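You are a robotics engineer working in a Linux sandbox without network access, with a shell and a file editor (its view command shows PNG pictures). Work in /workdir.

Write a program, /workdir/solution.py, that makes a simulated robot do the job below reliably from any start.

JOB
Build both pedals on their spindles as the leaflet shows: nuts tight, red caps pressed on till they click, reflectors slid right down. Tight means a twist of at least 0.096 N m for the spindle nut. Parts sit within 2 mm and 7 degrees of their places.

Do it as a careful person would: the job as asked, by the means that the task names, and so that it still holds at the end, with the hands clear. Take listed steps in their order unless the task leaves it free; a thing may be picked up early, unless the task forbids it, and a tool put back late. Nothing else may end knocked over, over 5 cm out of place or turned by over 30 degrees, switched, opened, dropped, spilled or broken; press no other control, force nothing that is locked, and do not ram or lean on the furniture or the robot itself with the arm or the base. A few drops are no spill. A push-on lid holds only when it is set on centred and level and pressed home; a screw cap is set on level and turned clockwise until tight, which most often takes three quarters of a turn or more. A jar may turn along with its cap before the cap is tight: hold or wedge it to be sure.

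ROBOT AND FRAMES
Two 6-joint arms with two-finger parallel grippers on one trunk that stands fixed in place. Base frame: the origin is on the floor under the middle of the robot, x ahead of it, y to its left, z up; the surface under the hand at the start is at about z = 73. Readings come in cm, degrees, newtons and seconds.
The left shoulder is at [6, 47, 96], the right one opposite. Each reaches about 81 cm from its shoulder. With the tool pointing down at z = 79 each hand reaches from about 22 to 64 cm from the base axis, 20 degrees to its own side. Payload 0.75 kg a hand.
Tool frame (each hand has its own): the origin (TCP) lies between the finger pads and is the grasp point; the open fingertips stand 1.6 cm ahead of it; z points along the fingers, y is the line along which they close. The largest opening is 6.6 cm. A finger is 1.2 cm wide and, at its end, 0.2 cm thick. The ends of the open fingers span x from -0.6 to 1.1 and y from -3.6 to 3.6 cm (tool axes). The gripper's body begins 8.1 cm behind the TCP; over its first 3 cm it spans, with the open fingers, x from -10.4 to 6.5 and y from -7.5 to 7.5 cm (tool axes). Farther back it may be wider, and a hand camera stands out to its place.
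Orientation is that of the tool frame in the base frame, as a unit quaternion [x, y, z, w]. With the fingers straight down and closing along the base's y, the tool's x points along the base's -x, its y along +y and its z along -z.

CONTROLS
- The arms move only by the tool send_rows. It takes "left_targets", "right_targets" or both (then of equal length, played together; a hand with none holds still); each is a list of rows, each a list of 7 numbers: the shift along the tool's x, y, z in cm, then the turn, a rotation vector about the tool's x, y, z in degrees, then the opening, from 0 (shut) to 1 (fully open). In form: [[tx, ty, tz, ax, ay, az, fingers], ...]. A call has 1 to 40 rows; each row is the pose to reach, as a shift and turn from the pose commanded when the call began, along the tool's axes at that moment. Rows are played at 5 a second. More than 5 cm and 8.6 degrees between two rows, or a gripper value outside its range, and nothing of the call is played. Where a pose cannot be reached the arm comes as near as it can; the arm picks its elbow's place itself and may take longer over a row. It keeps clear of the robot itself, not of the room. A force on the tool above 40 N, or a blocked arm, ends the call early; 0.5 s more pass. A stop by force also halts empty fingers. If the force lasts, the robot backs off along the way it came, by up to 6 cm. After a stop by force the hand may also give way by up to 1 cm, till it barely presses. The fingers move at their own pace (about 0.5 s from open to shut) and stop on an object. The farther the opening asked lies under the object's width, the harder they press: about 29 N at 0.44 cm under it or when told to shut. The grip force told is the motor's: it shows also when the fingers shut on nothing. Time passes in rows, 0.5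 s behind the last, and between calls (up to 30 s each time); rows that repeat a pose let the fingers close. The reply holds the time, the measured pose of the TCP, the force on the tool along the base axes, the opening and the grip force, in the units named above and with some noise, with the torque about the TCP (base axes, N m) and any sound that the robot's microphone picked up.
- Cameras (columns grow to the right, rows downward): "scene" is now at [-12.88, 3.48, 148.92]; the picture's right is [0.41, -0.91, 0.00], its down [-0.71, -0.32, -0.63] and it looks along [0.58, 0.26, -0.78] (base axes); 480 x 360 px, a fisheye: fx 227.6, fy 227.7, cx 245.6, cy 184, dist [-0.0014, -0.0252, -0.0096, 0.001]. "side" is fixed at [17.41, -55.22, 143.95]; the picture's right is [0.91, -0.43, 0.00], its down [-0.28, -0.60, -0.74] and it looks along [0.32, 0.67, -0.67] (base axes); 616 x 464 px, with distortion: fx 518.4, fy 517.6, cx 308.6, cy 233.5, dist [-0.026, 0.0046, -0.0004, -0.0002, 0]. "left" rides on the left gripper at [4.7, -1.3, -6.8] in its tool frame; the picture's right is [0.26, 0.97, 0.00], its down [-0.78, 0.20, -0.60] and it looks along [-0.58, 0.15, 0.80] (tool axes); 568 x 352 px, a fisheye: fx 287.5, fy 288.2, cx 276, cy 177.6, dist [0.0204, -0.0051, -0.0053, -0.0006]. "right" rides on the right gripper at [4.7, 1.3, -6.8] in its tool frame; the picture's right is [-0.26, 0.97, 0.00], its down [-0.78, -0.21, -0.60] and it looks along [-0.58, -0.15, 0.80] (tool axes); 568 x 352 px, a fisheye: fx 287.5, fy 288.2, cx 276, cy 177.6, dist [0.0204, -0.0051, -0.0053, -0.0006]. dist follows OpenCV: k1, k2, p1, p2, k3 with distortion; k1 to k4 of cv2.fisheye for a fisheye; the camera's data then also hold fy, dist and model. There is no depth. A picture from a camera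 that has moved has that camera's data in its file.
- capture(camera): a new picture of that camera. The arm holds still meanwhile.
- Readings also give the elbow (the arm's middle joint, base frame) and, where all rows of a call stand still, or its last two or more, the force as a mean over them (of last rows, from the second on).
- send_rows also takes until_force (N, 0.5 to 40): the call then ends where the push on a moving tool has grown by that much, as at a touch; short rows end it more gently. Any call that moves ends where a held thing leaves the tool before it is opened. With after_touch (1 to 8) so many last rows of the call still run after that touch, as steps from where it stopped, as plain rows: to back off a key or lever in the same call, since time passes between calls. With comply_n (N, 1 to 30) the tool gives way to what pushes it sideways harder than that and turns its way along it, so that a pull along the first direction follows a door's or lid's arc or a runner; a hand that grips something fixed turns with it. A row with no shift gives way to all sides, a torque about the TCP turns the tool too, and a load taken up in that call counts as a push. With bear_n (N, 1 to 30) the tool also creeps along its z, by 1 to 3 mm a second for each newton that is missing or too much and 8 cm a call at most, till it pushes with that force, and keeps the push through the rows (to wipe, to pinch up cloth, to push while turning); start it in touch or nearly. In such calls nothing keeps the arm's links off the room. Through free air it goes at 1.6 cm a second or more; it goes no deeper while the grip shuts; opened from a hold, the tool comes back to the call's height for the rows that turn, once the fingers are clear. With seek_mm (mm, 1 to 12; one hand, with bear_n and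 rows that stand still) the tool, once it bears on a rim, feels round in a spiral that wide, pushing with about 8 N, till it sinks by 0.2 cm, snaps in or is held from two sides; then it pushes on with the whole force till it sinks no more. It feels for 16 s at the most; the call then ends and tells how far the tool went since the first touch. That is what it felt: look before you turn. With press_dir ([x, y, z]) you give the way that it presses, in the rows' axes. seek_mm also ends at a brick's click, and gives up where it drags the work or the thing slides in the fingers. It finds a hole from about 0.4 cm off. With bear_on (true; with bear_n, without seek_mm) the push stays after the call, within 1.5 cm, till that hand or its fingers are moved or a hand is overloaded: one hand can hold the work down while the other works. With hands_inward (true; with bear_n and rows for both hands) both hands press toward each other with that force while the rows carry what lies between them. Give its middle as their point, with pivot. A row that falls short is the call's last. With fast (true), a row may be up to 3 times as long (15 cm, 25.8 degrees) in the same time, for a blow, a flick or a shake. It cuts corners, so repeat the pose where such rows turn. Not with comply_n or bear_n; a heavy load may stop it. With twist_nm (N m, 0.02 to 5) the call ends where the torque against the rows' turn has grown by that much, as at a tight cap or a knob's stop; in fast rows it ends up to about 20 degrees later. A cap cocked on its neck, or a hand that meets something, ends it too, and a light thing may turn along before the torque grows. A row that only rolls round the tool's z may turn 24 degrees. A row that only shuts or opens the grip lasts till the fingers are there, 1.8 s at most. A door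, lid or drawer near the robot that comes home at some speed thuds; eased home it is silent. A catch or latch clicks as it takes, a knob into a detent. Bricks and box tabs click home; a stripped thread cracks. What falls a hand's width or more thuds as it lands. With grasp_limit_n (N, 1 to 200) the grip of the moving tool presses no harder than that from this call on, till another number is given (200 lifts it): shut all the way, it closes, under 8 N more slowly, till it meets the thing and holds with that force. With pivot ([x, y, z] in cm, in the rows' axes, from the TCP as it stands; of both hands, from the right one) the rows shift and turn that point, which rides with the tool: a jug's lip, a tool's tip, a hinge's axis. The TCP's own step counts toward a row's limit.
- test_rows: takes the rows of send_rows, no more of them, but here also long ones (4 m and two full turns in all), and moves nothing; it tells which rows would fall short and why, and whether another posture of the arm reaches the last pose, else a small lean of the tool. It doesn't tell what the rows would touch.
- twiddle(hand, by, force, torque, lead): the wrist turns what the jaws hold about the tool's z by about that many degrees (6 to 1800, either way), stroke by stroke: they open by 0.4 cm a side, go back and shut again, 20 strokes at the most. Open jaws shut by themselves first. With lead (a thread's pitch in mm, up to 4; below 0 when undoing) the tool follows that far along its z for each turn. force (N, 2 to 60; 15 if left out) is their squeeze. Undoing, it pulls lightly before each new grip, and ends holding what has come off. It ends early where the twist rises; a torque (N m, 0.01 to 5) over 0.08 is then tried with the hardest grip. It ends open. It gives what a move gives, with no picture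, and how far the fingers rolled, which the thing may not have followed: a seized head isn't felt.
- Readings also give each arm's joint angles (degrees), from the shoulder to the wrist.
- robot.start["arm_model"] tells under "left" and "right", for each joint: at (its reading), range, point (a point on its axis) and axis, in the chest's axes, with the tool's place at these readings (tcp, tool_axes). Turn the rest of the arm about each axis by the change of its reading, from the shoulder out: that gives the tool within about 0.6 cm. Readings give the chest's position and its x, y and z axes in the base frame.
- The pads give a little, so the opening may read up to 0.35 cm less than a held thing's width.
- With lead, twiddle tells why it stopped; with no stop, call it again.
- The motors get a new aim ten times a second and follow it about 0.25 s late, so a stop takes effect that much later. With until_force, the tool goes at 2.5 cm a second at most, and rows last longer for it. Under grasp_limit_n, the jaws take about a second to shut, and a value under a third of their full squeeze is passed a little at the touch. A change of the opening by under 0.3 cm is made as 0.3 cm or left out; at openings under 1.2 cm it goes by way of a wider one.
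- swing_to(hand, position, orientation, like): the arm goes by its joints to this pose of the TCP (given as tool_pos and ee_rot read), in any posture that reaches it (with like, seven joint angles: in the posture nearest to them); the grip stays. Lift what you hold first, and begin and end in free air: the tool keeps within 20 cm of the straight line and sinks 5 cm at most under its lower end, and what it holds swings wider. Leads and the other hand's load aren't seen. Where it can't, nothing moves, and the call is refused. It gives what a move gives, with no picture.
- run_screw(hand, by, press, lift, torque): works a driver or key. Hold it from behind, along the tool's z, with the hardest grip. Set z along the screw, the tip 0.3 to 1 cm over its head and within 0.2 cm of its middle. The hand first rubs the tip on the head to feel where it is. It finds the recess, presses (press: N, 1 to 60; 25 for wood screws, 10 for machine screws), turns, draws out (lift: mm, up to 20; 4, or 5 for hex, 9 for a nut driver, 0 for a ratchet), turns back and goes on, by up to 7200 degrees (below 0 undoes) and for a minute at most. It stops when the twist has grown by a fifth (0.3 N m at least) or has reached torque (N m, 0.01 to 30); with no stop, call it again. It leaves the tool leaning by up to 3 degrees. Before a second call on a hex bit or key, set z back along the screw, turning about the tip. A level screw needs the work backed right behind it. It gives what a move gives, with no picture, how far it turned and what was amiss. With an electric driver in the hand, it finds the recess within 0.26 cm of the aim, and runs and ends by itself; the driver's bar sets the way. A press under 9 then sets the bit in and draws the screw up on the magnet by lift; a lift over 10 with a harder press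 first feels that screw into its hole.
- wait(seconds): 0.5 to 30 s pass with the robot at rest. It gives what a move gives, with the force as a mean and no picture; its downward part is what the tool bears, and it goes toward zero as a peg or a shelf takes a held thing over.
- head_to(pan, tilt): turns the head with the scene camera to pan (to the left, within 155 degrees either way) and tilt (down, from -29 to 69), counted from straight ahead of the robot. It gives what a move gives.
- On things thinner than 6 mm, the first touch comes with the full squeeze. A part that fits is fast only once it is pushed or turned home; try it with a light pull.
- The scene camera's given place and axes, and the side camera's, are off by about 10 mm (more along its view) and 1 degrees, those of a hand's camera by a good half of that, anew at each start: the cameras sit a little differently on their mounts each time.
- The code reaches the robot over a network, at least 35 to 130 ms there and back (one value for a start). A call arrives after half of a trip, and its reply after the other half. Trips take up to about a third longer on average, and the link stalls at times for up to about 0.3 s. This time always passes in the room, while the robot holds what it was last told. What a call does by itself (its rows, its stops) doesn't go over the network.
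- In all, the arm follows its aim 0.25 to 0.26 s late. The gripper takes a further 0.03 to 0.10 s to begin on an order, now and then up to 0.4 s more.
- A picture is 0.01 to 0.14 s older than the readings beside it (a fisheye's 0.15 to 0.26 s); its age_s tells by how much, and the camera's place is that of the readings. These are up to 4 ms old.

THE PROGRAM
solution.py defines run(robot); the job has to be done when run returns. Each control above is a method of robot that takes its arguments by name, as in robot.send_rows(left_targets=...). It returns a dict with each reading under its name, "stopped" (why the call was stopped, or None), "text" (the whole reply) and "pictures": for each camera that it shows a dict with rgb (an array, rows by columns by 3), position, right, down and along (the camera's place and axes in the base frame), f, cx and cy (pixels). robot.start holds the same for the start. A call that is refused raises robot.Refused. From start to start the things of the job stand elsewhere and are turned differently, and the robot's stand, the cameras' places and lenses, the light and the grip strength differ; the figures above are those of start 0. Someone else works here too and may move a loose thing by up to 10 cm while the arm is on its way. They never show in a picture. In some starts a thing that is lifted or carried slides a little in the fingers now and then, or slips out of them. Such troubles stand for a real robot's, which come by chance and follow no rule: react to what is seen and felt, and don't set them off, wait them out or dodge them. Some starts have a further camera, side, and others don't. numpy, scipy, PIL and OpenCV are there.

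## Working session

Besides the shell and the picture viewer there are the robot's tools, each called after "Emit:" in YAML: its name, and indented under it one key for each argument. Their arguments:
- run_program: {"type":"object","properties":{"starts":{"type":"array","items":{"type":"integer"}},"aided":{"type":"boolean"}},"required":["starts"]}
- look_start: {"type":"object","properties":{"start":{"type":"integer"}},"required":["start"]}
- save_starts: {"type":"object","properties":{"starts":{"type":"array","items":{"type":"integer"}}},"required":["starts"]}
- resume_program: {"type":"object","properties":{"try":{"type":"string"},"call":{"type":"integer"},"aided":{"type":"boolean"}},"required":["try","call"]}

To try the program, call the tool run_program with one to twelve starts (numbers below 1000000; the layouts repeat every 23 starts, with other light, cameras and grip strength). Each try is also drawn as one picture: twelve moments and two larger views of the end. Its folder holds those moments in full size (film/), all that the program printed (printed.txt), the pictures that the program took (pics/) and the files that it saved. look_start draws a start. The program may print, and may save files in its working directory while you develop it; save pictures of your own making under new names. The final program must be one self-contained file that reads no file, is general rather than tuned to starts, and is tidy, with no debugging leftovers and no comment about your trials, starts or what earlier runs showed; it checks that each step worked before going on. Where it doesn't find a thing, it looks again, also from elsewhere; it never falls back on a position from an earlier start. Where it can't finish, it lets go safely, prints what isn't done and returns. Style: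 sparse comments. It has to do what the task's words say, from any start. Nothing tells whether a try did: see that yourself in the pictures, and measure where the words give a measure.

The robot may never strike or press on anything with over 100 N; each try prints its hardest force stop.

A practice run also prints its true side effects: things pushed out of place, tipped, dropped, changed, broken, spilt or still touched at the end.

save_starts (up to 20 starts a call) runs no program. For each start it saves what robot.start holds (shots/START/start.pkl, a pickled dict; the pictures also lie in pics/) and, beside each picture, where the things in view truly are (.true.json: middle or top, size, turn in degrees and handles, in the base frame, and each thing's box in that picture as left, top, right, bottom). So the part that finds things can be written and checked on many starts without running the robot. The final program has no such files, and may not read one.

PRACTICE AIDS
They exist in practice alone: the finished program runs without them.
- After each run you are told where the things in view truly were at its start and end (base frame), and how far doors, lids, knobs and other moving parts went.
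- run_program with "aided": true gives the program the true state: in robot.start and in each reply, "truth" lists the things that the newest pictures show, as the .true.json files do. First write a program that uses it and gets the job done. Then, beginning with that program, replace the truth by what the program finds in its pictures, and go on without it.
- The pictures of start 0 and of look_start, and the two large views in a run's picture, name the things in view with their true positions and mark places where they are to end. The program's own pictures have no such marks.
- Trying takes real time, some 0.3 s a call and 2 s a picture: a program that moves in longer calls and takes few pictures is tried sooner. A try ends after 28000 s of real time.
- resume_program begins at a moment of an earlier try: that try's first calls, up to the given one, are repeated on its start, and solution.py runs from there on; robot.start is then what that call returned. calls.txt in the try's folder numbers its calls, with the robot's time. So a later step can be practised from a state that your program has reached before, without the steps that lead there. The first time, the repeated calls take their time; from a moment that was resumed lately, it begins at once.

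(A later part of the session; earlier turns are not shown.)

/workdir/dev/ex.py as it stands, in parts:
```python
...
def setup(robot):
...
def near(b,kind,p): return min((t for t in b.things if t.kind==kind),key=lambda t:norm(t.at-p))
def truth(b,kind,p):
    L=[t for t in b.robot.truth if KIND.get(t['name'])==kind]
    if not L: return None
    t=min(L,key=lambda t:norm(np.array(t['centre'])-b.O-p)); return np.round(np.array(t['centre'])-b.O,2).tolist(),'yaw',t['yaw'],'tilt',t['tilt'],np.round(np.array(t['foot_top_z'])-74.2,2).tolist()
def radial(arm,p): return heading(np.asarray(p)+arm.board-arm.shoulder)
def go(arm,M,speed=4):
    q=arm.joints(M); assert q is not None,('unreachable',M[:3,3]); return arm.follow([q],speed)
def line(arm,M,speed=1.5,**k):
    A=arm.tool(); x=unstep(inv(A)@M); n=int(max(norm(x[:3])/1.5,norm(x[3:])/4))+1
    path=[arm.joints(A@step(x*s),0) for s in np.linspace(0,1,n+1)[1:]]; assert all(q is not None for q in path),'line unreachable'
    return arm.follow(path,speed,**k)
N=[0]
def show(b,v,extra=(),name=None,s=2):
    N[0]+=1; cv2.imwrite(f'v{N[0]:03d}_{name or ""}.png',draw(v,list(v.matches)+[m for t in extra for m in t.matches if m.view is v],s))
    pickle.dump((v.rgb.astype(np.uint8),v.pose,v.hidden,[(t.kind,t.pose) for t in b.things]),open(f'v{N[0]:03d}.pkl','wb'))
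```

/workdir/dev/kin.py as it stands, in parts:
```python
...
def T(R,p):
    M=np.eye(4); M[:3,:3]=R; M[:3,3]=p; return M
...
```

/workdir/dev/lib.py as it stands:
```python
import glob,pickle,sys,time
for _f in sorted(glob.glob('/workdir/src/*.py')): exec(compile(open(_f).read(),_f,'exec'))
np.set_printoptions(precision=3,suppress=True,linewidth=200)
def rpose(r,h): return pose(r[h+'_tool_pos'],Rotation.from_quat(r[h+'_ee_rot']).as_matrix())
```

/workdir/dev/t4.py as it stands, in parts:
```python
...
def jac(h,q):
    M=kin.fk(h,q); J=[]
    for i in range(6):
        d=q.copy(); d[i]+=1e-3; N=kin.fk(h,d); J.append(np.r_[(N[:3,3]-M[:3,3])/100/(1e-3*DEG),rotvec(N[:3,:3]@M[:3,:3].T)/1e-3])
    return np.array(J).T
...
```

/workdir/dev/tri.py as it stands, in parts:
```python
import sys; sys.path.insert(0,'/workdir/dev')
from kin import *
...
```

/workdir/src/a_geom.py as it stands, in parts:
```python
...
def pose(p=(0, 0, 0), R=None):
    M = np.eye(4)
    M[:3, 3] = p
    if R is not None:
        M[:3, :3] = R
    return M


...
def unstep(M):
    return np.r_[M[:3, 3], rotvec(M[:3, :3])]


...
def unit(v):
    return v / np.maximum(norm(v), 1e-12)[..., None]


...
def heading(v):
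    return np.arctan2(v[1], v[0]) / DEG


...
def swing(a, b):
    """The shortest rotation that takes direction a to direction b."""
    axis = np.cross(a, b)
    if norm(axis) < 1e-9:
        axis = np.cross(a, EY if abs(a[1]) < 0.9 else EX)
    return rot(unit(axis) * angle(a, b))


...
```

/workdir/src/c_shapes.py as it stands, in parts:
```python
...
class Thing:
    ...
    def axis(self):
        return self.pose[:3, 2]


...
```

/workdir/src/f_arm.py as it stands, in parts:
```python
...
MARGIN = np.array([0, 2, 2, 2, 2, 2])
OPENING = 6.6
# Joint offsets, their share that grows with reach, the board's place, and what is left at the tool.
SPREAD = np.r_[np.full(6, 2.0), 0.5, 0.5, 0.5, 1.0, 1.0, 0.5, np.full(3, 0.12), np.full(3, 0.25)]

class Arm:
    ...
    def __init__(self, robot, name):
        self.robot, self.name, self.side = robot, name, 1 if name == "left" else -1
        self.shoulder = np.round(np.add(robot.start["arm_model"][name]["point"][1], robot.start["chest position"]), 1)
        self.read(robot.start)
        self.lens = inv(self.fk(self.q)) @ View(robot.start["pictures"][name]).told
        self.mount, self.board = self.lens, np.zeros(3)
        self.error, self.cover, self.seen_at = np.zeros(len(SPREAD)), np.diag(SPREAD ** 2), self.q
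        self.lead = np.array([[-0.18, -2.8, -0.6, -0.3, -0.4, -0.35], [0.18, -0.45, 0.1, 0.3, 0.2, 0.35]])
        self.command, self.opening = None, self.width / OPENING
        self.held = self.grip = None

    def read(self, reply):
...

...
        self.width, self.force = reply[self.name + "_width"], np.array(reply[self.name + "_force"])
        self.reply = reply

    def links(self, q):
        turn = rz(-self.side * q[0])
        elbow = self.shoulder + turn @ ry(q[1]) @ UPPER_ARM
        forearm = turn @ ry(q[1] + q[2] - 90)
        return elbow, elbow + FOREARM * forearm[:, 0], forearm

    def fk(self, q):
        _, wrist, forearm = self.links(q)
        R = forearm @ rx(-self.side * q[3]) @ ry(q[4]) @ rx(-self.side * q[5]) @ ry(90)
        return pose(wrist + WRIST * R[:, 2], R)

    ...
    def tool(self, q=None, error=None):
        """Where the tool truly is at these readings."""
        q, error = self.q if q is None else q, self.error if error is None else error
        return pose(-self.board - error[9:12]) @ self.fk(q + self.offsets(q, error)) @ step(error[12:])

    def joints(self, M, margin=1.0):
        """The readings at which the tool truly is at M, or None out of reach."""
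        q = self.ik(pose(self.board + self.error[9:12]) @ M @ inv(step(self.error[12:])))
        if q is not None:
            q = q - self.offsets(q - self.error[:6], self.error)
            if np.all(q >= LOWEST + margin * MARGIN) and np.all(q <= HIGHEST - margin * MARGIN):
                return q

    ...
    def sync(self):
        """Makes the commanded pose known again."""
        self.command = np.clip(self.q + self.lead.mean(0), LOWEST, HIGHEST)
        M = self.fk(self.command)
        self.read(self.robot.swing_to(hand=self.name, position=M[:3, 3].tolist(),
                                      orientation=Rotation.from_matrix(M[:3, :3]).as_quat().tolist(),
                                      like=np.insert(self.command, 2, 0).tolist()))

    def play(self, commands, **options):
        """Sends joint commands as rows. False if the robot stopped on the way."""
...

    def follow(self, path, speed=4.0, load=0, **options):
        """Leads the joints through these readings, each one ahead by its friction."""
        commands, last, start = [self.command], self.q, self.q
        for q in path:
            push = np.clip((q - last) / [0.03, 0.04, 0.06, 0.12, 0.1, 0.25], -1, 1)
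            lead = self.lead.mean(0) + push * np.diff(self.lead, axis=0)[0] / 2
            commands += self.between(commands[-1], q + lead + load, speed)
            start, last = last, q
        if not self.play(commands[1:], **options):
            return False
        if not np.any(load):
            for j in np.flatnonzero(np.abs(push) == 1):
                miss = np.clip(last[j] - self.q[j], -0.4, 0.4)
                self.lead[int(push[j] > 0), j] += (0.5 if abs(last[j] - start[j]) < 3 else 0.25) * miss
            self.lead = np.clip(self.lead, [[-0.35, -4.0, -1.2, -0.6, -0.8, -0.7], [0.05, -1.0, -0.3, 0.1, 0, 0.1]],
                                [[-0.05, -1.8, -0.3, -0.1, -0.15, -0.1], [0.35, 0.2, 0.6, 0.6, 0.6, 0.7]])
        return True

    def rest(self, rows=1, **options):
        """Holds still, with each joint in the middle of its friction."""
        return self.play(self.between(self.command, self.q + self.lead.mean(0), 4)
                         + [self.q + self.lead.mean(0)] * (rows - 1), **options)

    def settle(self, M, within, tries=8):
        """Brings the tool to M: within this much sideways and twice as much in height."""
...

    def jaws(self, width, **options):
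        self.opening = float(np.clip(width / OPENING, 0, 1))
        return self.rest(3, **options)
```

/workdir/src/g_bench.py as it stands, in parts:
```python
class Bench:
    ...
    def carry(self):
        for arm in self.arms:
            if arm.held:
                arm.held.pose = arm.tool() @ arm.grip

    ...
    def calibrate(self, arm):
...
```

Emit:
run_program:
  starts: [1]
  aided: true

```text
start 1: the program ran to its end; ended at 52 s after 43 calls; force stops 0; side effects: none; picture: runs/008_start1/film.png
truly, at the start (base frame, cm): pedal body middle [67.1, 13.0, 77.7], turned 76.0 degrees; pedal bearing middle [55.5, 11.0, 75.3], turned -90.0 degrees; amber reflector middle [54.5, 19.0, 77.0], turned -90.0 degrees; amber reflector middle [54.5, 24.5, 77.0], turned -90.0 degrees; pedal body middle [69.0, -25.4, 77.7], turned -108.0 degrees; pedal bearing middle [55.5, -22.0, 75.3], turned -90.0 degrees; amber reflector middle [54.5, -30.0, 77.0], turned -90.0 degrees; amber reflector middle [54.5, -35.5, 77.0], turned -90.0 degrees; spindle nut middle [42.8, 1.6, 74.6], turned 107.0 degrees; dust cap middle [39.1, 14.4, 74.1], turned -82.0 degrees; spindle nut middle [47.0, -22.0, 74.6], turned -90.0 degrees; dust cap middle [43.2, -26.7, 75.3], turned -118.0 degrees; blue nipple driver middle [36.2, 44.0, 79.6], turned -90.0 degrees; driver holder middle [36.0, 44.0, 75.3], turned -90.0 degrees; rim plug middle [25.3, 42.6, 75.2], turned -90.0 degrees; rim plug middle [21.7, 42.6, 75.2], turned -90.0 degrees
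truly, at the end (base frame, cm): pedal body middle [67.1, 13.0, 77.7], turned 76.0 degrees; pedal bearing middle [55.5, 11.0, 75.3], turned -90.0 degrees; amber reflector middle [54.5, 19.0, 77.0], turned -90.0 degrees; amber reflector middle [54.5, 24.5, 77.0], turned -90.0 degrees; pedal body middle [69.0, -25.4, 77.7], turned -108.0 degrees; pedal bearing middle [55.5, -22.0, 75.3], turned -90.0 degrees; amber reflector middle [54.5, -30.0, 77.0], turned -90.0 degrees; amber reflector middle [54.5, -35.5, 77.0], turned -90.0 degrees; spindle nut middle [42.8, 1.6, 74.6], turned 107.0 degrees; dust cap middle [39.1, 14.4, 74.1], turned -82.0 degrees; spindle nut middle [47.0, -22.0, 74.6], turned -90.0 degrees; dust cap middle [43.2, -26.7, 75.3], turned -118.0 degrees; pedal holder middle [58.5, -5.5, 79.6], turned -90.0 degrees; pedal parts board middle [56.5, -5.5, 74.7], turned -90.0 degrees; pedal leaflet middle [83.2, -5.5, 86.3], turned -90.0 degrees; blue nipple driver middle [36.2, 44.0, 79.6], turned -90.0 degrees
0.11 -0.06] [-0.09 -0.02  0.06] [ 0.1  0.3 -0.4  0.  -0.3  0. ]
tiny   29.1 [ 0.   -0.27  0.37  0.02 -0.23  0.04] [-0.08 -0.02  0.08] [-0.1  0.6  0.7  0.1  0.3 -0. ]
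tiny   29.9 [-0.02 -0.32  0.39  0.05 -0.22 -0.01] [-0.08 -0.04  0.11] [-0.   0.6  0.6  0.1  0.2  0. ]
tiny   30.6 [-0.02 -0.31  0.36  0.07 -0.19 -0.04] [-0.07 -0.04  0.12] [-0.2  0.6  0.5  0.   0.2 -0. ]
tiny   31.5 [-0.03 -0.31  0.32  0.1  -0.16 -0.08] [-0.06 -0.04  0.14] [0.  0.4 0.4 0.1 0.2 0. ]
tiny   32.3 [-0.02 -0.31  0.29  0.11 -0.14 -0.09] [-0.06 -0.03  0.15] [-0.   0.5  0.4  0.1  0.1  0. ]
tiny   33.1 [ 0.   -0.3   0.26  0.1  -0.11 -0.07] [-0.07 -0.01  0.16] [ 0.   0.7  0.6  0.1  0.2 -0. ]
AB     33.9 [-0.   -0.3   0.23  0.13 -0.08 -0.1 ] [-0.06 -0.01  0.17] [-0.5  0.7  0.5 -0.   0.2 -0. ]
AB     34.7 [ 0.55 -0.28  0.23 -0.13 -0.08  0.19] [-0.37  0.46  0.17] [-0.6  0.4 -0.  -0.1 -0.  -0. ]
AB     35.5 [ 0.3  -0.31  0.2  -0.25 -0.05  0.37] [-0.19  0.22  0.23] [-0.1 -0.  -0.3 -0.  -0.1  0. ]
AB     36.3 [ 0.37 -0.34  0.23  0.49 -0.02 -0.13] [-0.35  0.36  0.17] [-0.2  1.1  1.8  0.1  0.8 -0. ]
AB     37.1 [ 0.15 -0.29  0.18  0.44 -0.12  0.02] [-0.18  0.19  0.17] [-0.   0.6  0.3  0.1  0.1  0.1]
AB     37.9 [ 0.57 -0.31  0.17  0.16  0.03  0.31] [-0.41  0.5   0.21] [0.  0.4 0.4 0.1 0.1 0.1]
AB     38.7 [ 0.16 -0.29  0.19  0.1  -0.34  0.26] [-0.11  0.21  0.23] [ 0.3 -0.7 -1.7 -0.1 -0.9  0. ]
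AB     39.5 [ 0.45 -0.3   0.17  0.42  0.19 -0.17] [-0.4   0.38  0.14] [-0.6  1.2  2.   0.1  0.9 -0. ]
AB     40.3 [ 0.06 -0.39  0.32  0.51 -0.15 -0.33] [-0.17  0.09  0.18] [ 0.3  0.4 -0.7 -0.  -0.5 -0. ]
AB     41.1 [ 0.42 -0.45  0.52  0.25 -0.39  0.12] [-0.39  0.4   0.17] [ 0.3  0.1 -1.8 -0.1 -1.2  0.1]
AB4    42.5 [ 0.21 -0.29  0.11  0.21  0.26 -0.13] [-0.21  0.13  0.18] [-0.1  0.6  0.6  0.1  0.2  0.1]
AB4    43.9 [ 0.52 -0.33  0.23 -0.01  0.12  0.23] [-0.39  0.4   0.19] [ 0.  -0.  -0.7 -0.1 -0.4  0. ]
AB4    45.4 [ 0.22 -0.4   0.33 -0.06 -0.17  0.21] [-0.19  0.17  0.24] [ 0.2  0.1 -0.3  0.  -0.3  0. ]
AB4    46.8 [ 0.48 -0.44  0.43 -0.17 -0.34  0.41] [-0.35  0.42  0.25] [ 0.2 -0.1 -1.2 -0.1 -0.6  0. ]
AB4    48.2 [ 0.18 -0.39  0.44  0.09  0.05  0.3 ] [-0.25  0.06  0.11] [ 0.1  0.7  0.3  0.   0.1 -0. ]
AB4    49.6 [ 0.47 -0.38  0.32  0.33  0.23  0.03] [-0.45  0.34  0.13] [-0.2  0.2 -0.7 -0.1 -0.4  0. ]
AB4    51.0 [ 0.21 -0.42  0.41  0.28  0.07  0.07] [-0.29  0.12  0.14] [ 0.3  0.5  0.1  0.1 -0.1  0. ]
AB4    52.4 [ 0.4  -0.42  0.4   0.29 -0.03  0.04] [-0.39  0.32  0.16] [-0.3  0.3 -0.1 -0.1 -0.   0. ]
```

```bash
cd /workdir; cat runs/008_start1/printed.txt | head -26
```

```text
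wait   10.6 [ 0.01  0.   -0.02  0.07  0.11 -0.09] [-0.02 -0.01 -0.01] [ 0.5 -0.2 -2.  -0.1 -1.2  0. ]
wait   12.2 [ 0.01 -0.07  0.17 -0.07 -0.08  0.2 ] [-0.04 -0.02 -0.02] [ 0.4 -0.3 -1.8 -0.1 -1.1  0. ]
wait   13.8 [ 0.01 -0.06  0.11  0.02  0.05  0.07] [-0.05 -0.03 -0.02] [ 0.3 -0.2 -1.6 -0.1 -1.  -0. ]
wait   15.4 [-0.  -0.1  0.2  0.   0.   0.1] [-0.06 -0.05 -0.03] [ 0.3 -0.1 -1.3 -0.  -0.8  0.1]
zero   16.2 [ 0.01 -0.11  0.22 -0.01 -0.01  0.12] [-0.07 -0.05 -0.03] [ 0.5 -0.  -1.1 -0.  -0.8  0. ]
zero   17.0 [-0.01 -0.12  0.23  0.07 -0.02  0.01] [-0.07 -0.05 -0.03] [ 0.2  0.1 -1.  -0.  -0.7  0. ]
zero   17.8 [-0.   -0.14  0.25  0.06 -0.02  0.02] [-0.08 -0.05 -0.02] [ 0.3  0.1 -0.9 -0.  -0.6  0. ]
zero   18.6 [-0.01 -0.15  0.27  0.06 -0.03  0.02] [-0.08 -0.06 -0.02] [ 0.3  0.3 -0.8 -0.  -0.6  0. ]
zero   19.4 [-0.01 -0.2   0.37 -0.04 -0.17  0.15] [-0.08 -0.06 -0.01] [ 0.3 -0.1 -1.  -0.1 -0.6 -0. ]
zero   20.2 [-0.03 -0.22  0.41  0.05 -0.24 -0.02] [-0.08 -0.06 -0.01] [ 0.2  0.5 -0.6 -0.  -0.5  0. ]
zero   21.0 [-0.03 -0.24  0.43  0.04 -0.24 -0.01] [-0.09 -0.06  0.  ] [ 0.2  0.3 -0.7 -0.  -0.5  0. ]
zero5  22.6 [-0.03 -0.25  0.42  0.05 -0.22 -0.02] [-0.09 -0.06  0.01] [ 0.   0.2 -0.7 -0.  -0.5  0. ]
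zero5  24.2 [-0.03 -0.26  0.42  0.06 -0.21 -0.03] [-0.09 -0.06  0.02] [ 0.1  0.4 -0.5 -0.  -0.4  0. ]
zero5  25.8 [-0.   -0.19  0.22  0.19  0.01 -0.18] [-0.09 -0.03  0.04] [ 0.2  0.2 -0.6 -0.  -0.5  0. ]
zero5  27.4 [ 0.01 -0.2   0.19  0.21  0.05 -0.2 ] [-0.09 -0.02  0.06] [ 0.1  0.3 -0.5 -0.1 -0.4 -0. ]
tiny   28.2 [ 0.01 -0.23  0.3   0.1  -0.11 -0.06] [-0.09 -0.02  0.06] [ 0.1  0.3 -0.4  0.  -0.3  0. ]
tiny   29.1 [ 0.   -0.27  0.37  0.02 -0.23  0.04] [-0.08 -0.02  0.08] [-0.1  0.6  0.7  0.1  0.3 -0. ]
tiny   29.9 [-0.02 -0.32  0.39  0.05 -0.22 -0.01] [-0.08 -0.04  0.11] [-0.   0.6  0.6  0.1  0.2  0. ]
tiny   30.6 [-0.02 -0.31  0.36  0.07 -0.19 -0.04] [-0.07 -0.04  0.12] [-0.2  0.6  0.5  0.   0.2 -0. ]
tiny   31.5 [-0.03 -0.31  0.32  0.1  -0.16 -0.08] [-0.06 -0.04  0.14] [0.  0.4 0.4 0.1 0.2 0. ]
tiny   32.3 [-0.02 -0.31  0.29  0.11 -0.14 -0.09] [-0.06 -0.03  0.15] [-0.   0.5  0.4  0.1  0.1  0. ]
tiny   33.1 [ 0.   -0.3   0.26  0.1  -0.11 -0.07] [-0.07 -0.01  0.16] [ 0.   0.7  0.6  0.1  0.2 -0. ]
AB     33.9 [-0.   -0.3   0.23  0.13 -0.08 -0.1 ] [-0.06 -0.01  0.17] [-0.5  0.7  0.5 -0.   0.2 -0. ]
AB     34.7 [ 0.55 -0.28  0.23 -0.13 -0.08  0.19] [-0.37  0.46  0.17] [-0.6  0.4 -0.  -0.1 -0.  -0. ]
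AB     35.5 [ 0.3  -0.31  0.2  -0.25 -0.05  0.37] [-0.19  0.22  0.23] [-0.1 -0.  -0.3 -0.  -0.1  0. ]
AB     36.3 [ 0.37 -0.34  0.23  0.49 -0.02 -0.13] [-0.35  0.36  0.17] [-0.2  1.1  1.8  0.1  0.8 -0. ]
```

```bash
cd /workdir; python - <<'E'
s=open('src/f_arm.py').read()
old=s[s.index('        joints = np.delete(reply'):s.index('        self.width, self.force')]
new='''        def marks(q):
            return np.r_[q / 6, self.fk(q)[:3, 3], self.links(q)[0]]

        q = np.delete(reply[self.name + "_joint angles"], 2)
        slopes = np.array([marks(q + e) - marks(q) for e in 0.01 * np.eye(6)]).T / 0.01
        told = np.r_[q / 6, reply[self.name + "_tool_pos"], reply[self.name + "_elbow"]]
        self.q = q + np.linalg.lstsq(slopes, told - marks(q), rcond=None)[0]
'''
s=s.replace(old,new)
s=s.replace('''np.add(robot.start["arm_model"][name]["point"][1], robot.start["chest position"])''','''np.round(np.add(robot.start["arm_model"][name]["point"][1], robot.start["chest position"]), 1)''')
open('src/f_arm.py','w').write(s)
E
cat > solution.py <<'E'
import sys; sys.path.insert(0,'/workdir/dev')
from ex import *
from t4 import jac
def run(robot):
    robot,b=setup(robot); arm=b.arms[1]; arm.sync()
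    def P(p,daz,tilt,flip): return pose(p,aim(radial(arm,p)+daz,tilt,flip))
    go(arm,P((0,-6,16),-20,40,True)); arm.rest(3); c=arm.command.copy(); M0=arm.tool(); q0=arm.q
    def rep(tag):
        r=arm.reply; print(f'{tag:6}',r['time'],(arm.q-q0).round(2),(arm.tool()[:3,3]-M0[:3,3]).round(2),(jac('right',arm.q).T@np.r_[r.get('right_mean force',r['right_force']),r['right_moment']]).round(1)[[0,2,4]])
    e=np.eye(6)[0]
    for d in (0.002,0.01,0.03):
        for i in range(6): arm.play([arm.command+d*e]); rep(f's{d}')
    for i in range(6): arm.play([arm.command+0.5*(-1)**(i+1)*e*s for s in np.linspace(0,1,40)]); rep('ramp')
    for i in range(6): arm.read(robot.send_rows(right_targets=[[0.1*(-1)**i,0,0,0,0,0,1]])); rep('pure')
    for i in range(4):
        M=arm.fk(c); arm.read(robot.swing_to(hand='right',position=M[:3,3].tolist(),orientation=Rotation.from_matrix(M[:3,:3]).as_quat().tolist())); rep('swing')
    print(robot.test_rows(right_targets=[[0.1,0,0,0,0,0,1]])['text'])
E
```

```text
(no output)
```

Emit:
run_program:
  starts: [1]
  aided: true

```text
start 1: the program ran to its end; ended at 84 s after 38 calls; force stops 0; side effects: none; picture: runs/009_start1/film.png
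truly, at the start (base frame, cm): pedal body middle [67.1, 13.0, 77.7], turned 76.0 degrees; pedal bearing middle [55.5, 11.0, 75.3], turned -90.0 degrees; amber reflector middle [54.5, 19.0, 77.0], turned -90.0 degrees; amber reflector middle [54.5, 24.5, 77.0], turned -90.0 degrees; pedal body middle [69.0, -25.4, 77.7], turned -108.0 degrees; pedal bearing middle [55.5, -22.0, 75.3], turned -90.0 degrees; amber reflector middle [54.5, -30.0, 77.0], turned -90.0 degrees; amber reflector middle [54.5, -35.5, 77.0], turned -90.0 degrees; spindle nut middle [42.8, 1.6, 74.6], turned 107.0 degrees; dust cap middle [39.1, 14.4, 74.1], turned -82.0 degrees; spindle nut middle [47.0, -22.0, 74.6], turned -90.0 degrees; dust cap middle [43.2, -26.7, 75.3], turned -118.0 degrees; blue nipple driver middle [36.2, 44.0, 79.6], turned -90.0 degrees; driver holder middle [36.0, 44.0, 75.3], turned -90.0 degrees; rim plug middle [25.3, 42.6, 75.2], turned -90.0 degrees; rim plug middle [21.7, 42.6, 75.2], turned -90.0 degrees
truly, at the end (base frame, cm): pedal body middle [67.1, 13.0, 77.7], turned 76.0 degrees; pedal bearing middle [55.5, 11.0, 75.3], turned -90.0 degrees; amber reflector middle [54.5, 19.0, 77.0], turned -90.0 degrees; amber reflector middle [54.5, 24.5, 77.0], turned -90.0 degrees; pedal body middle [69.0, -25.4, 77.7], turned -108.0 degrees; pedal bearing middle [55.5, -22.0, 75.3], turned -90.0 degrees; amber reflector middle [54.5, -30.0, 77.0], turned -90.0 degrees; amber reflector middle [54.5, -35.5, 77.0], turned -90.0 degrees; spindle nut middle [42.8, 1.6, 74.6], turned 107.0 degrees; dust cap middle [39.1, 14.4, 74.1], turned -82.0 degrees; spindle nut middle [47.0, -22.0, 74.6], turned -90.0 degrees; dust cap middle [43.2, -26.7, 75.3], turned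 -118.0 degrees; pedal holder middle [58.5, -5.5, 79.6], turned -90.0 degrees; pedal parts board middle [56.5, -5.5, 74.7], turned -90.0 degrees; pedal leaflet middle [83.2, -5.5, 86.3], turned -90.0 degrees; blue nipple driver middle [36.2, 44.0, 79.6], turned -90.0 degrees
 -0.5]
s0.01  14.6 [ 0.03 -0.02 -0.03  0.01  0.11  0.1 ] [-0.02  0.01  0.03] [ 0.1 -0.2 -0.3]
s0.01  15.4 [ 0.04 -0.03 -0.03  0.02  0.13  0.1 ] [-0.03  0.01  0.03] [-0.3  0.3  0. ]
s0.01  16.2 [ 0.04 -0.03 -0.04  0.02  0.12  0.1 ] [-0.03  0.02  0.04] [ 0.4 -0.2 -0.2]
s0.01  17.1 [ 0.04 -0.03 -0.05  0.02  0.11  0.1 ] [-0.02  0.02  0.04] [-0.5  0.5  0.2]
s0.01  17.9 [ 0.04 -0.03 -0.05 -0.08  0.11  0.2 ] [-0.01  0.01  0.05] [-0.5 -1.1 -0.7]
s0.01  18.6 [ 0.05 -0.03 -0.04 -0.07  0.12  0.2 ] [-0.02  0.01  0.05] [-0.7 -0.5 -0.4]
s0.03  19.6 [ 0.06 -0.03 -0.06 -0.06  0.2   0.2 ] [-0.03  0.01  0.05] [0.1 0.5 0.2]
s0.03  20.5 [ 0.06 -0.04 -0.07  0.04  0.09  0.  ] [-0.03  0.06  0.07] [-0.4 -0.1  0. ]
s0.03  21.2 [ 0.06 -0.04 -0.05  0.04  0.03  0.  ] [-0.02  0.06  0.07] [-0.4 -0.7 -0.3]
s0.03  22.1 [ 0.06 -0.04 -0.04  0.05  0.03  0.  ] [-0.03  0.07  0.07] [-0.1 -0.7 -0.4]
s0.03  23.0 [ 0.08 -0.06 -0.04  0.06  0.05  0.  ] [-0.05  0.08  0.08] [-0.4 -0.3 -0.2]
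s0.03  23.8 [ 0.2  -0.11  0.04  0.03 -0.02  0.  ] [-0.13  0.19  0.09] [-0.4  0.4  0.3]
ramp   32.4 [-0.14 -0.13  0.16  0.23 -0.33 -0.3 ] [ 0.05 -0.04  0.07] [ 1.1 -0.8 -0.6]
ramp   41.0 [ 0.22 -0.24  0.22 -0.   -0.32  0.1 ] [-0.15  0.24  0.17] [ 0.2 -0.9 -0.6]
ramp   49.6 [-0.15 -0.26  0.22  0.27 -0.27 -0.5 ] [ 0.03 -0.07  0.15] [ 0.3 -1.2 -0.6]
ramp   58.2 [ 0.2  -0.31  0.24 -0.07 -0.25  0.1 ] [-0.14  0.19  0.22] [-0.5  0.2  0. ]
ramp   66.8 [-0.06 -0.31  0.18  0.15  0.42 -0.4 ] [-0.08 -0.19  0.14] [-0.7  2.5  1.3]
ramp   75.4 [ 0.08 -0.35 -0.07  0.87  0.2  -0.5 ] [-0.15  0.17  0.32] [-0.9  0.8  0.6]
pure   76.2 [ 0.08 -0.35 -0.09  0.87  0.19 -0.5 ] [-0.14  0.18  0.34] [-0.4  0.7  0.4]
pure   77.2 [ 0.1  -0.34 -0.12  0.87  0.22 -0.5 ] [-0.14  0.19  0.35] [-0.4  0.9  0.5]
pure   78.0 [ 0.1  -0.34 -0.14  0.88  0.2  -0.6 ] [-0.14  0.21  0.36] [-0.3  1.5  0.9]
pure   78.8 [ 0.11 -0.34 -0.15  0.89  0.19 -0.6 ] [-0.14  0.22  0.37] [-0.2 -0.5 -0.4]
pure   79.6 [ 0.11 -0.34 -0.15  0.89  0.19 -0.6 ] [-0.14  0.22  0.37] [0.6 0.5 0.2]
pure   80.4 [ 0.11 -0.34 -0.13  0.89  0.18 -0.6 ] [-0.14  0.21  0.35] [0.1 0.2 0.2]
swing  81.2 [ 0.11 -0.34 -0.13  0.49  0.18 -0.5 ] [-0.09  0.17  0.39] [ 0.5 -0.9 -0.5]
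swing  82.1 [ 0.11 -0.34 -0.12  0.49  0.18 -0.5 ] [-0.09  0.16  0.38] [ 0.7 -1.1 -0.5]
swing  82.9 [ 0.1  -0.36 -0.13  0.47  0.26 -0.5 ] [-0.08  0.13  0.41] [ 0.1 -0.9 -0.4]
swing  83.7 [ 0.09 -0.35 -0.13  0.47  0.25 -0.5 ] [-0.09  0.13  0.4 ] [ 0.4 -0.8 -0.4]
   # 38 test_rows ['every row is in reach']
every row is in reach
```

```bash
cd /workdir; cat runs/009_start1/printed.txt | head -20
```

```text
s0.002 9.8 [ 0.01  0.   -0.02  0.01  0.07  0.1 ] [-0.01 -0.    0.  ] [ 0.1 -0.4 -0.5]
s0.002 10.6 [ 0.02 -0.01 -0.02 -0.    0.08  0.1 ] [-0.01 -0.    0.01] [ 0.1 -0.5 -0.5]
s0.002 11.4 [ 0.02 -0.01 -0.02  0.    0.09  0.1 ] [-0.02 -0.    0.01] [-0.  -0.4 -0.4]
s0.002 12.2 [ 0.02 -0.02 -0.02  0.    0.1   0.1 ] [-0.02  0.    0.02] [-0.3 -0.3 -0.3]
s0.002 13.0 [ 0.03 -0.02 -0.02  0.01  0.11  0.1 ] [-0.02  0.    0.02] [-0.  -0.5 -0.4]
s0.002 13.8 [ 0.03 -0.02 -0.02  0.01  0.1   0.1 ] [-0.03  0.01  0.02] [ 0.2 -0.5 -0.5]
s0.01  14.6 [ 0.03 -0.02 -0.03  0.01  0.11  0.1 ] [-0.02  0.01  0.03] [ 0.1 -0.2 -0.3]
s0.01  15.4 [ 0.04 -0.03 -0.03  0.02  0.13  0.1 ] [-0.03  0.01  0.03] [-0.3  0.3  0. ]
s0.01  16.2 [ 0.04 -0.03 -0.04  0.02  0.12  0.1 ] [-0.03  0.02  0.04] [ 0.4 -0.2 -0.2]
s0.01  17.1 [ 0.04 -0.03 -0.05  0.02  0.11  0.1 ] [-0.02  0.02  0.04] [-0.5  0.5  0.2]
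s0.01  17.9 [ 0.04 -0.03 -0.05 -0.08  0.11  0.2 ] [-0.01  0.01  0.05] [-0.5 -1.1 -0.7]
s0.01  18.6 [ 0.05 -0.03 -0.04 -0.07  0.12  0.2 ] [-0.02  0.01  0.05] [-0.7 -0.5 -0.4]
s0.03  19.6 [ 0.06 -0.03 -0.06 -0.06  0.2   0.2 ] [-0.03  0.01  0.05] [0.1 0.5 0.2]
s0.03  20.5 [ 0.06 -0.04 -0.07  0.04  0.09  0.  ] [-0.03  0.06  0.07] [-0.4 -0.1  0. ]
s0.03  21.2 [ 0.06 -0.04 -0.05  0.04  0.03  0.  ] [-0.02  0.06  0.07] [-0.4 -0.7 -0.3]
s0.03  22.1 [ 0.06 -0.04 -0.04  0.05  0.03  0.  ] [-0.03  0.07  0.07] [-0.1 -0.7 -0.4]
s0.03  23.0 [ 0.08 -0.06 -0.04  0.06  0.05  0.  ] [-0.05  0.08  0.08] [-0.4 -0.3 -0.2]
s0.03  23.8 [ 0.2  -0.11  0.04  0.03 -0.02  0.  ] [-0.13  0.19  0.09] [-0.4  0.4  0.3]
ramp   32.4 [-0.14 -0.13  0.16  0.23 -0.33 -0.3 ] [ 0.05 -0.04  0.07] [ 1.1 -0.8 -0.6]
ramp   41.0 [ 0.22 -0.24  0.22 -0.   -0.32  0.1 ] [-0.15  0.24  0.17] [ 0.2 -0.9 -0.6]
```

```bash
cd /workdir
python - <<'E'
s=open('src/f_arm.py').read()
s=s.replace('''def follow(self, path, speed=4.0, load=0, **options):''','''def follow(self, path, speed=4.0, load=None, **options):''')
s=s.replace('''q + lead + load, speed)''','''q + lead + (0 if load is None else load), speed)''')
s=s.replace('''        if not np.any(load):''','''        if load is None:''')
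s=s.replace('''OPENING = 6.6
''','''OPENING = 6.6
STIFFNESS = np.array([1.0, 4.5, 4.2, 0.25, 1.0, 0.15])  # N m per degree
''')
s=s.replace('''    def jaws(self''','''    def strain(self, force, point, torque=(0, 0, 0)):
        """How far the commands must lead the joints to push with this force at this point."""
        here = self.tool()
        moves = np.array([unstep(self.tool(self.q + e) @ inv(here)) for e in 0.01 * np.eye(6)]) / 0.01
        speeds = (moves[:, :3] / DEG + np.cross(moves[:, 3:], point)) / 100
        return (speeds @ force + moves[:, 3:] @ torque) / STIFFNESS

    def jaws(self''')
open('src/f_arm.py','w').write(s)
E
cat >> dev/ex.py <<'E'
def reachable(arm,p,daz,flip=True,tilts=range(20,60),also=()):
    for tilt in tilts:
        R=aim(radial(arm,p)+daz,tilt,flip)
        if all(arm.joints(pose(np.add(p,d),R)) is not None for d in ((0,0,0),)+tuple(also)): return tilt
def low(R): return min((R@[x,0,1.6])[2] for x in (-0.05,0.95))
def corner(R):
    c=min((R@[x,0,1.6] for x in (-0.05,0.95)),key=lambda v:v[2]); return c
def up(M,dz): return pose((0,0,dz))@M
def log(b,arm,tag):
    r=arm.reply; print(f'{b.robot.n:4} {tag:10}',arm.tool()[:3,3].round(2),'w',arm.width,r[arm.name+'_grip_force'],'F',np.round(r.get(arm.name+'_mean force',arm.force),1),'held',None if not arm.held else (arm.tool()@arm.grip)[:3,3].round(2))
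def tiltof(t): return (t.axis[:2]/DEG).round(1)
def look(b,arm,name,things=(),spread=(.5,.5,.02,.1,.1,10)):
    g=arm.tool(); v=b.look(arm); d=arm.tool()[:3,3]-g[:3,3]; s=[]
    for t in things:
        p=t.at.copy(); s.append((t.kind,round(float(b.fit(t,[v],spread)),2),t.at.round(2),'moved',(t.at-p).round(2),'tilt',tiltof(t),round(float(heading(t.pose[:,0])),1)))
        if t is arm.held: arm.grip=inv(arm.tool())@t.pose
    print(f'{b.robot.n:4} LOOK',N[0]+1,name,'sup %.2f'%v.support,d.round(2),*[str(x).replace('array','') for x in s]); show(b,v,things,name); return v
def pick(b,arm,t,daz,tilt,z,width,flip=True,force=None):
    """z: height of the finger corner above the thing's foot"""
    def G():
        R=aim(radial(arm,t.at)+daz,tilt,flip); return pose(t.at+[0,0,z]-corner(R),R)
    if t in b.steady: b.steady.remove(t)
    hz=max(arm.tool()[2,3],15); A=arm.tool(); A[2,3]=hz
    if arm.joints(A) is not None: line(arm,A,3)
    arm.opening=width/OPENING; B=G(); B[2,3]=max(15,B[2,3]+5)
    while arm.joints(B) is None: B[:2,3]-=unit((B[:3,3]+arm.board-arm.shoulder)[:2])
    go(arm,B); top=HEIGHT[t.kind]-z
    line(arm,up(G(),top+2.5),2); look(b,arm,'pre',[t]); line(arm,up(G(),0.6),1); look(b,arm,'pre2',[t]); print('settle',arm.settle(G(),0.07)); log(b,arm,'at')
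    arm.jaws(0,grasp_limit_n=force or 200); log(b,arm,'shut'); arm.held=t; arm.grip=inv(arm.tool())@t.pose
    look(b,arm,'shut',[t],(.2,.2,.03,1,1,3))
def lower(b,arm,goal,z0,z1,stepz=0.25,tag='down'):
    """goal: pose of the held thing; lowers it from z0 to z1 above that"""
    for dz in np.linspace(z0,z1,int(abs(z0-z1)/stepz+.5)+1)[1:]:
        arm.follow([arm.joints(up(goal,dz)@inv(arm.grip),0)],1.5,load=np.zeros(6)); h=(arm.tool()@arm.grip)[:3,3]-goal[:3,3]
        print(f'   {tag} {dz:.2f}',h.round(2),arm.force,arm.width)
        if h[2]-dz>0.45: return False
    return True
def press(b,arm,F,point,n=3):
    arm.follow([arm.q+np.array([0,.05,.07,0,0,0])],1.5,load=arm.strain(np.array([0,0,-F]),point)); arm.play([arm.command]*n); log(b,arm,f'press{F}')
    b.robot.fits=getattr(b.robot,'fits_',None); LOADS.append((arm.name,arm.q,arm.command,arm.reply[arm.name+'_mean force'],arm.reply[arm.name+'_moment'])); pickle.dump(LOADS,open('loads.pkl','wb'))
LOADS=[]
def release(b,arm,width,rise=3):
    arm.jaws(width); arm.held=None; line(arm,up(arm.tool(),rise),1.5)
def over(b,arm,p,daz):
    """pose for the held thing with its foot at p, upright, tool azimuth daz off radial"""
    t=arm.held; b.carry(); R=swing(t.axis,EZ)@t.pose[:3,:3]; z=(R@inv(arm.grip)[:3,:3])[:,2]
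    return pose(p,rz(radial(arm,p)+daz-heading(z))@R)
def transit(b,arm,M,h):
    A=arm.tool(); A[2,3]=max(h,A[2,3])
    while arm.joints(A) is None: A[:2,3]-=.5*unit((A[:3,3]+arm.board-arm.shoulder)[:2])
    line(arm,A,2.5); B=M.copy(); B[2,3]=max(h,M[2,3])
    while arm.joints(B) is None: B[:2,3]-=.5*unit((B[:3,3]+arm.board-arm.shoulder)[:2])
    go(arm,B,3); line(arm,M,1.5)
def align(b,arm,goal,dz,spread,n=2):
    for i in range(n):
        look(b,arm,'align',[arm.held],spread); goal[:3,:3]=swing(goal[:3,2],EZ)@goal[:3,:3]
        print('settle',arm.settle(up(goal,dz)@inv(arm.grip),0.04),((arm.tool()@arm.grip)[:3,3]-goal[:3,3]).round(2))
E
cat > solution.py <<'E'
import sys; sys.path.insert(0,'/workdir/dev')
from ex import *
def run(robot):
    robot,b=setup(robot); arm=b.arms[1]; arm.sync()
    def P(p,daz,tilt,flip): return pose(p,aim(radial(arm,p)+daz,tilt,flip))
    go(arm,P((-14,-18,22),-25,25,True)); print('cal',b.calibrate(arm))
    body=near(b,'body',(8,-20,0)); S=np.array([0,-SPINDLE_Y,0])
    arm.opening=1
    for p,daz,tilt in (((-6,-15,19),20,35),((-2,-12,19),-20,40)):
        go(arm,P(p,daz,tilt,True)); look(b,arm,'survey',[body])
    tilt=max(35,reachable(arm,S+[0,0,20],-15),reachable(arm,body.at+[0,0,14],-15)); print('tilt',tilt)
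    pick(b,arm,body,-15,tilt,6.2,4.5)
    line(arm,up(arm.tool(),3),1.5); look(b,arm,'lifted',[body],(.1,.1,.1,2,2,2)); print(truth(b,'body',body.at))
    goal=over(b,arm,S+[0,0,SEAT],-15)
    transit(b,arm,up(goal,8.7)@inv(arm.grip),20); align(b,arm,goal,8.6,(.1,.1,.1,2,2,2)); print(truth(b,'body',body.at))
    if lower(b,arm,goal,8.6,7.0): lower(b,arm,goal,7.0,-0.5,0.75)
    look(b,arm,'down',[body],(.1,.1,.1,2,2,2)); print(truth(b,'body',body.at))
    release(b,arm,4.5); look(b,arm,'released',[body],(.2,.2,.5,2,2,5)); print(truth(b,'body',body.at))
    t=near(b,'bearing',(-3,-16.5,1)); tilt=max(35,reachable(arm,S+[0,0,14],-15))
    pick(b,arm,t,-15,tilt,0.15,3.6)
    line(arm,up(arm.tool(),3),1.5); look(b,arm,'lifted',[t],(.1,.1,.1,3,3,2)); print(truth(b,'bearing',t.at))
    goal=over(b,arm,S+[0,0,9.2],-15)
    transit(b,arm,up(goal,2.3)@inv(arm.grip),14); align(b,arm,goal,2.1,(.1,.1,.05,2,2,2)); print(truth(b,'bearing',t.at))
    lower(b,arm,goal,2.1,-0.2,0.2); look(b,arm,'down',[t],(.1,.1,.1,2,2,2)); print(truth(b,'bearing',t.at))
    release(b,arm,3.6,2); look(b,arm,'released',[t],(.2,.2,.5,2,2,5)); print(truth(b,'bearing',t.at))
E
```

```text
(no output)
```

Emit:
run_program:
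  starts: [1]
  aided: true

```text
start 1: the program ran to its end; ended at 130 s after 122 calls; force stops 0; side effects: none; picture: runs/010_start1/film.png
truly, at the start (base frame, cm): pedal body middle [67.1, 13.0, 77.7], turned 76.0 degrees; pedal bearing middle [55.5, 11.0, 75.3], turned -90.0 degrees; amber reflector middle [54.5, 19.0, 77.0], turned -90.0 degrees; amber reflector middle [54.5, 24.5, 77.0], turned -90.0 degrees; pedal body middle [69.0, -25.4, 77.7], turned -108.0 degrees; pedal bearing middle [55.5, -22.0, 75.3], turned -90.0 degrees; amber reflector middle [54.5, -30.0, 77.0], turned -90.0 degrees; amber reflector middle [54.5, -35.5, 77.0], turned -90.0 degrees; spindle nut middle [42.8, 1.6, 74.6], turned 107.0 degrees; dust cap middle [39.1, 14.4, 74.1], turned -82.0 degrees; spindle nut middle [47.0, -22.0, 74.6], turned -90.0 degrees; dust cap middle [43.2, -26.7, 75.3], turned -118.0 degrees; blue nipple driver middle [36.2, 44.0, 79.6], turned -90.0 degrees; driver holder middle [36.0, 44.0, 75.3], turned -90.0 degrees; rim plug middle [25.3, 42.6, 75.2], turned -90.0 degrees; rim plug middle [21.7, 42.6, 75.2], turned -90.0 degrees
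truly, at the end (base frame, cm): pedal body middle [67.1, 13.0, 77.7], turned 76.0 degrees; pedal bearing middle [55.5, 11.0, 75.3], turned -90.0 degrees; amber reflector middle [54.5, 19.0, 77.0], turned -90.0 degrees; amber reflector middle [54.5, 24.5, 77.0], turned -90.0 degrees; pedal body middle [58.5, -11.8, 82.9], turned -105.0 degrees; pedal bearing middle [58.7, -12.0, 86.5], turned -85.0 degrees; amber reflector middle [54.5, -30.0, 77.0], turned -90.0 degrees; amber reflector middle [54.5, -35.5, 77.0], turned -90.0 degrees; spindle nut middle [42.8, 1.6, 74.6], turned 107.0 degrees; dust cap middle [39.1, 14.4, 74.1], turned -82.0 degrees; spindle nut middle [47.0, -22.0, 74.6], turned -90.0 degrees; dust cap middle [43.2, -26.7, 75.3], turned -118.0 degrees; pedal holder middle [58.5, -5.5, 79.6], turned -90.0 degrees; pedal parts board middle [56.5, -5.5, 74.7], turned -90.0 degrees; pedal leaflet middle [83.2, -5.5, 86.3], turned -90.0 degrees; blue nipple driver middle [36.2, 44.0, 79.6], turned -90.0 degrees
25 [0.01 0.03 6.2 ] [1.1 0.3 1.6] 2.41
   down 5.50 [0.07 0.09 5.6 ] [1.6 1.1 2.6] 2.41
   down 4.75 [0.01 0.1  4.73] [1.9 1.9 2.2] 2.41
   down 4.00 [0.02 0.11 3.97] [1.3 2.6 2.7] 2.41
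   down 3.25 [0.1  0.04 3.31] [1.  0.5 2.1] 2.41
   down 2.50 [0.   0.05 2.53] [1.2 0.7 4.1] 2.41
   down 1.75 [0.18 0.09 2.5 ] [-2.  -0.6 14.2] 2.41
  67 LOOK 9 down sup 0.90 [ 0.01  0.12 -0.03] ('body', 0.74, ([ 0.08, -6.08,  5.19]), 'moved', ([-0.12, -0.07, -0.03]), 'tilt', ([0.4, 0.6]), -96.9)
([0.0, -6.0, 8.7], 'yaw', -97.0, 'tilt', 3, [5.0, 12.4])
  71 LOOK 10 released sup 0.93 [0.04 0.01 0.1 ] ('body', 0.68, ([-0.11, -6.31,  5.28]), 'moved', ([-0.19, -0.23,  0.09]), 'tilt', ([2.2, 2. ]), -96.9)
([0.0, -6.1, 8.7], 'yaw', -97.0, 'tilt', 4, [4.9, 12.4])
  76 LOOK 11 pre sup 0.75 [-0.    0.01 -0.11] ('bearing', 1.0, ([ -3.  , -16.53,   0.8 ]), 'moved', ([-0.  , -0.03, -0.  ]), 'tilt', ([0., 0.]), -90.0)
  79 LOOK 12 pre2 sup 0.85 [ 0.13  0.07 -0.02] ('bearing', 0.78, ([ -3.01, -16.53,   0.79]), 'moved', ([-0.01,  0.01, -0.01]), 'tilt', ([0., 0.]), -90.0)
settle True
  86 at         [ -3.87 -16.72   2.27] w 3.61 0.0 F [ 3.5  2.4 -3.7] held None
  87 shut       [ -3.82 -16.65   2.34] w 1.78 30.2 F [-0.4 -0.9  0.1] held None
  89 LOOK 13 shut sup 0.81 [0.06 0.02 0.01] ('bearing', 0.7, ([ -3.  , -16.43,   0.8 ]), 'moved', ([-0.05,  0.07, -0.01]), 'tilt', ([-0. ,  0.1]), -90.0)
  92 LOOK 14 lifted sup 0.74 [0.1  0.1  0.05] ('bearing', 0.67, ([ -2.91, -16.41,   3.77]), 'moved', ([ 0.  , -0.  , -0.03]), 'tilt', ([-0.1,  0.5]), -90.5)
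([-2.9, -16.4, 4.2], 'yaw', -90.0, 'tilt', 0, [3.9, 4.5])
  97 LOOK 15 align sup 0.92 [0.09 0.05 0.02] ('bearing', 0.87, ([ 0.13, -5.9 , 12.07]), 'moved', ([ 0.01,  0.  , -0.  ]), 'tilt', ([-0.9, -0.4]), -84.1)
settle False [0.07 0.26 2.78]
 107 LOOK 16 align sup 0.92 [ 0.03  0.06 -0.02] ('bearing', 0.83, ([ 0.11, -5.88, 11.96]), 'moved', ([ 0.02,  0.  , -0.  ]), 'tilt', ([-0.3, -0.3]), -83.7)
settle False [0.11 0.21 2.76]
([0.1, -5.9, 12.4], 'yaw', -84.0, 'tilt', 5, [12.0, 12.8])
   down 1.91 [0.14 0.21 2.75] [ 5.7  7.8 15.7] 1.78
 118 LOOK 17 down sup 0.93 [0.01 0.1  0.01] ('bearing', 0.84, ([ 0.15, -5.89, 11.96]), 'moved', ([-0., -0.,  0.]), 'tilt', ([-0.9, -0.5]), -83.9)
([0.1, -5.9, 12.4], 'yaw', -84.0, 'tilt', 4, [12.0, 12.8])
 122 LOOK 18 released sup 0.94 [-0.01 -0.06 -0.06] ('bearing', 0.22, ([ 0.01, -6.13, 11.8 ]), 'moved', ([-0.14, -0.24, -0.17]), 'tilt', ([-1. , -0.8]), -83.9)
([0.2, -6.5, 12.3], 'yaw', -85.0, 'tilt', 19, [11.7, 12.9])
```

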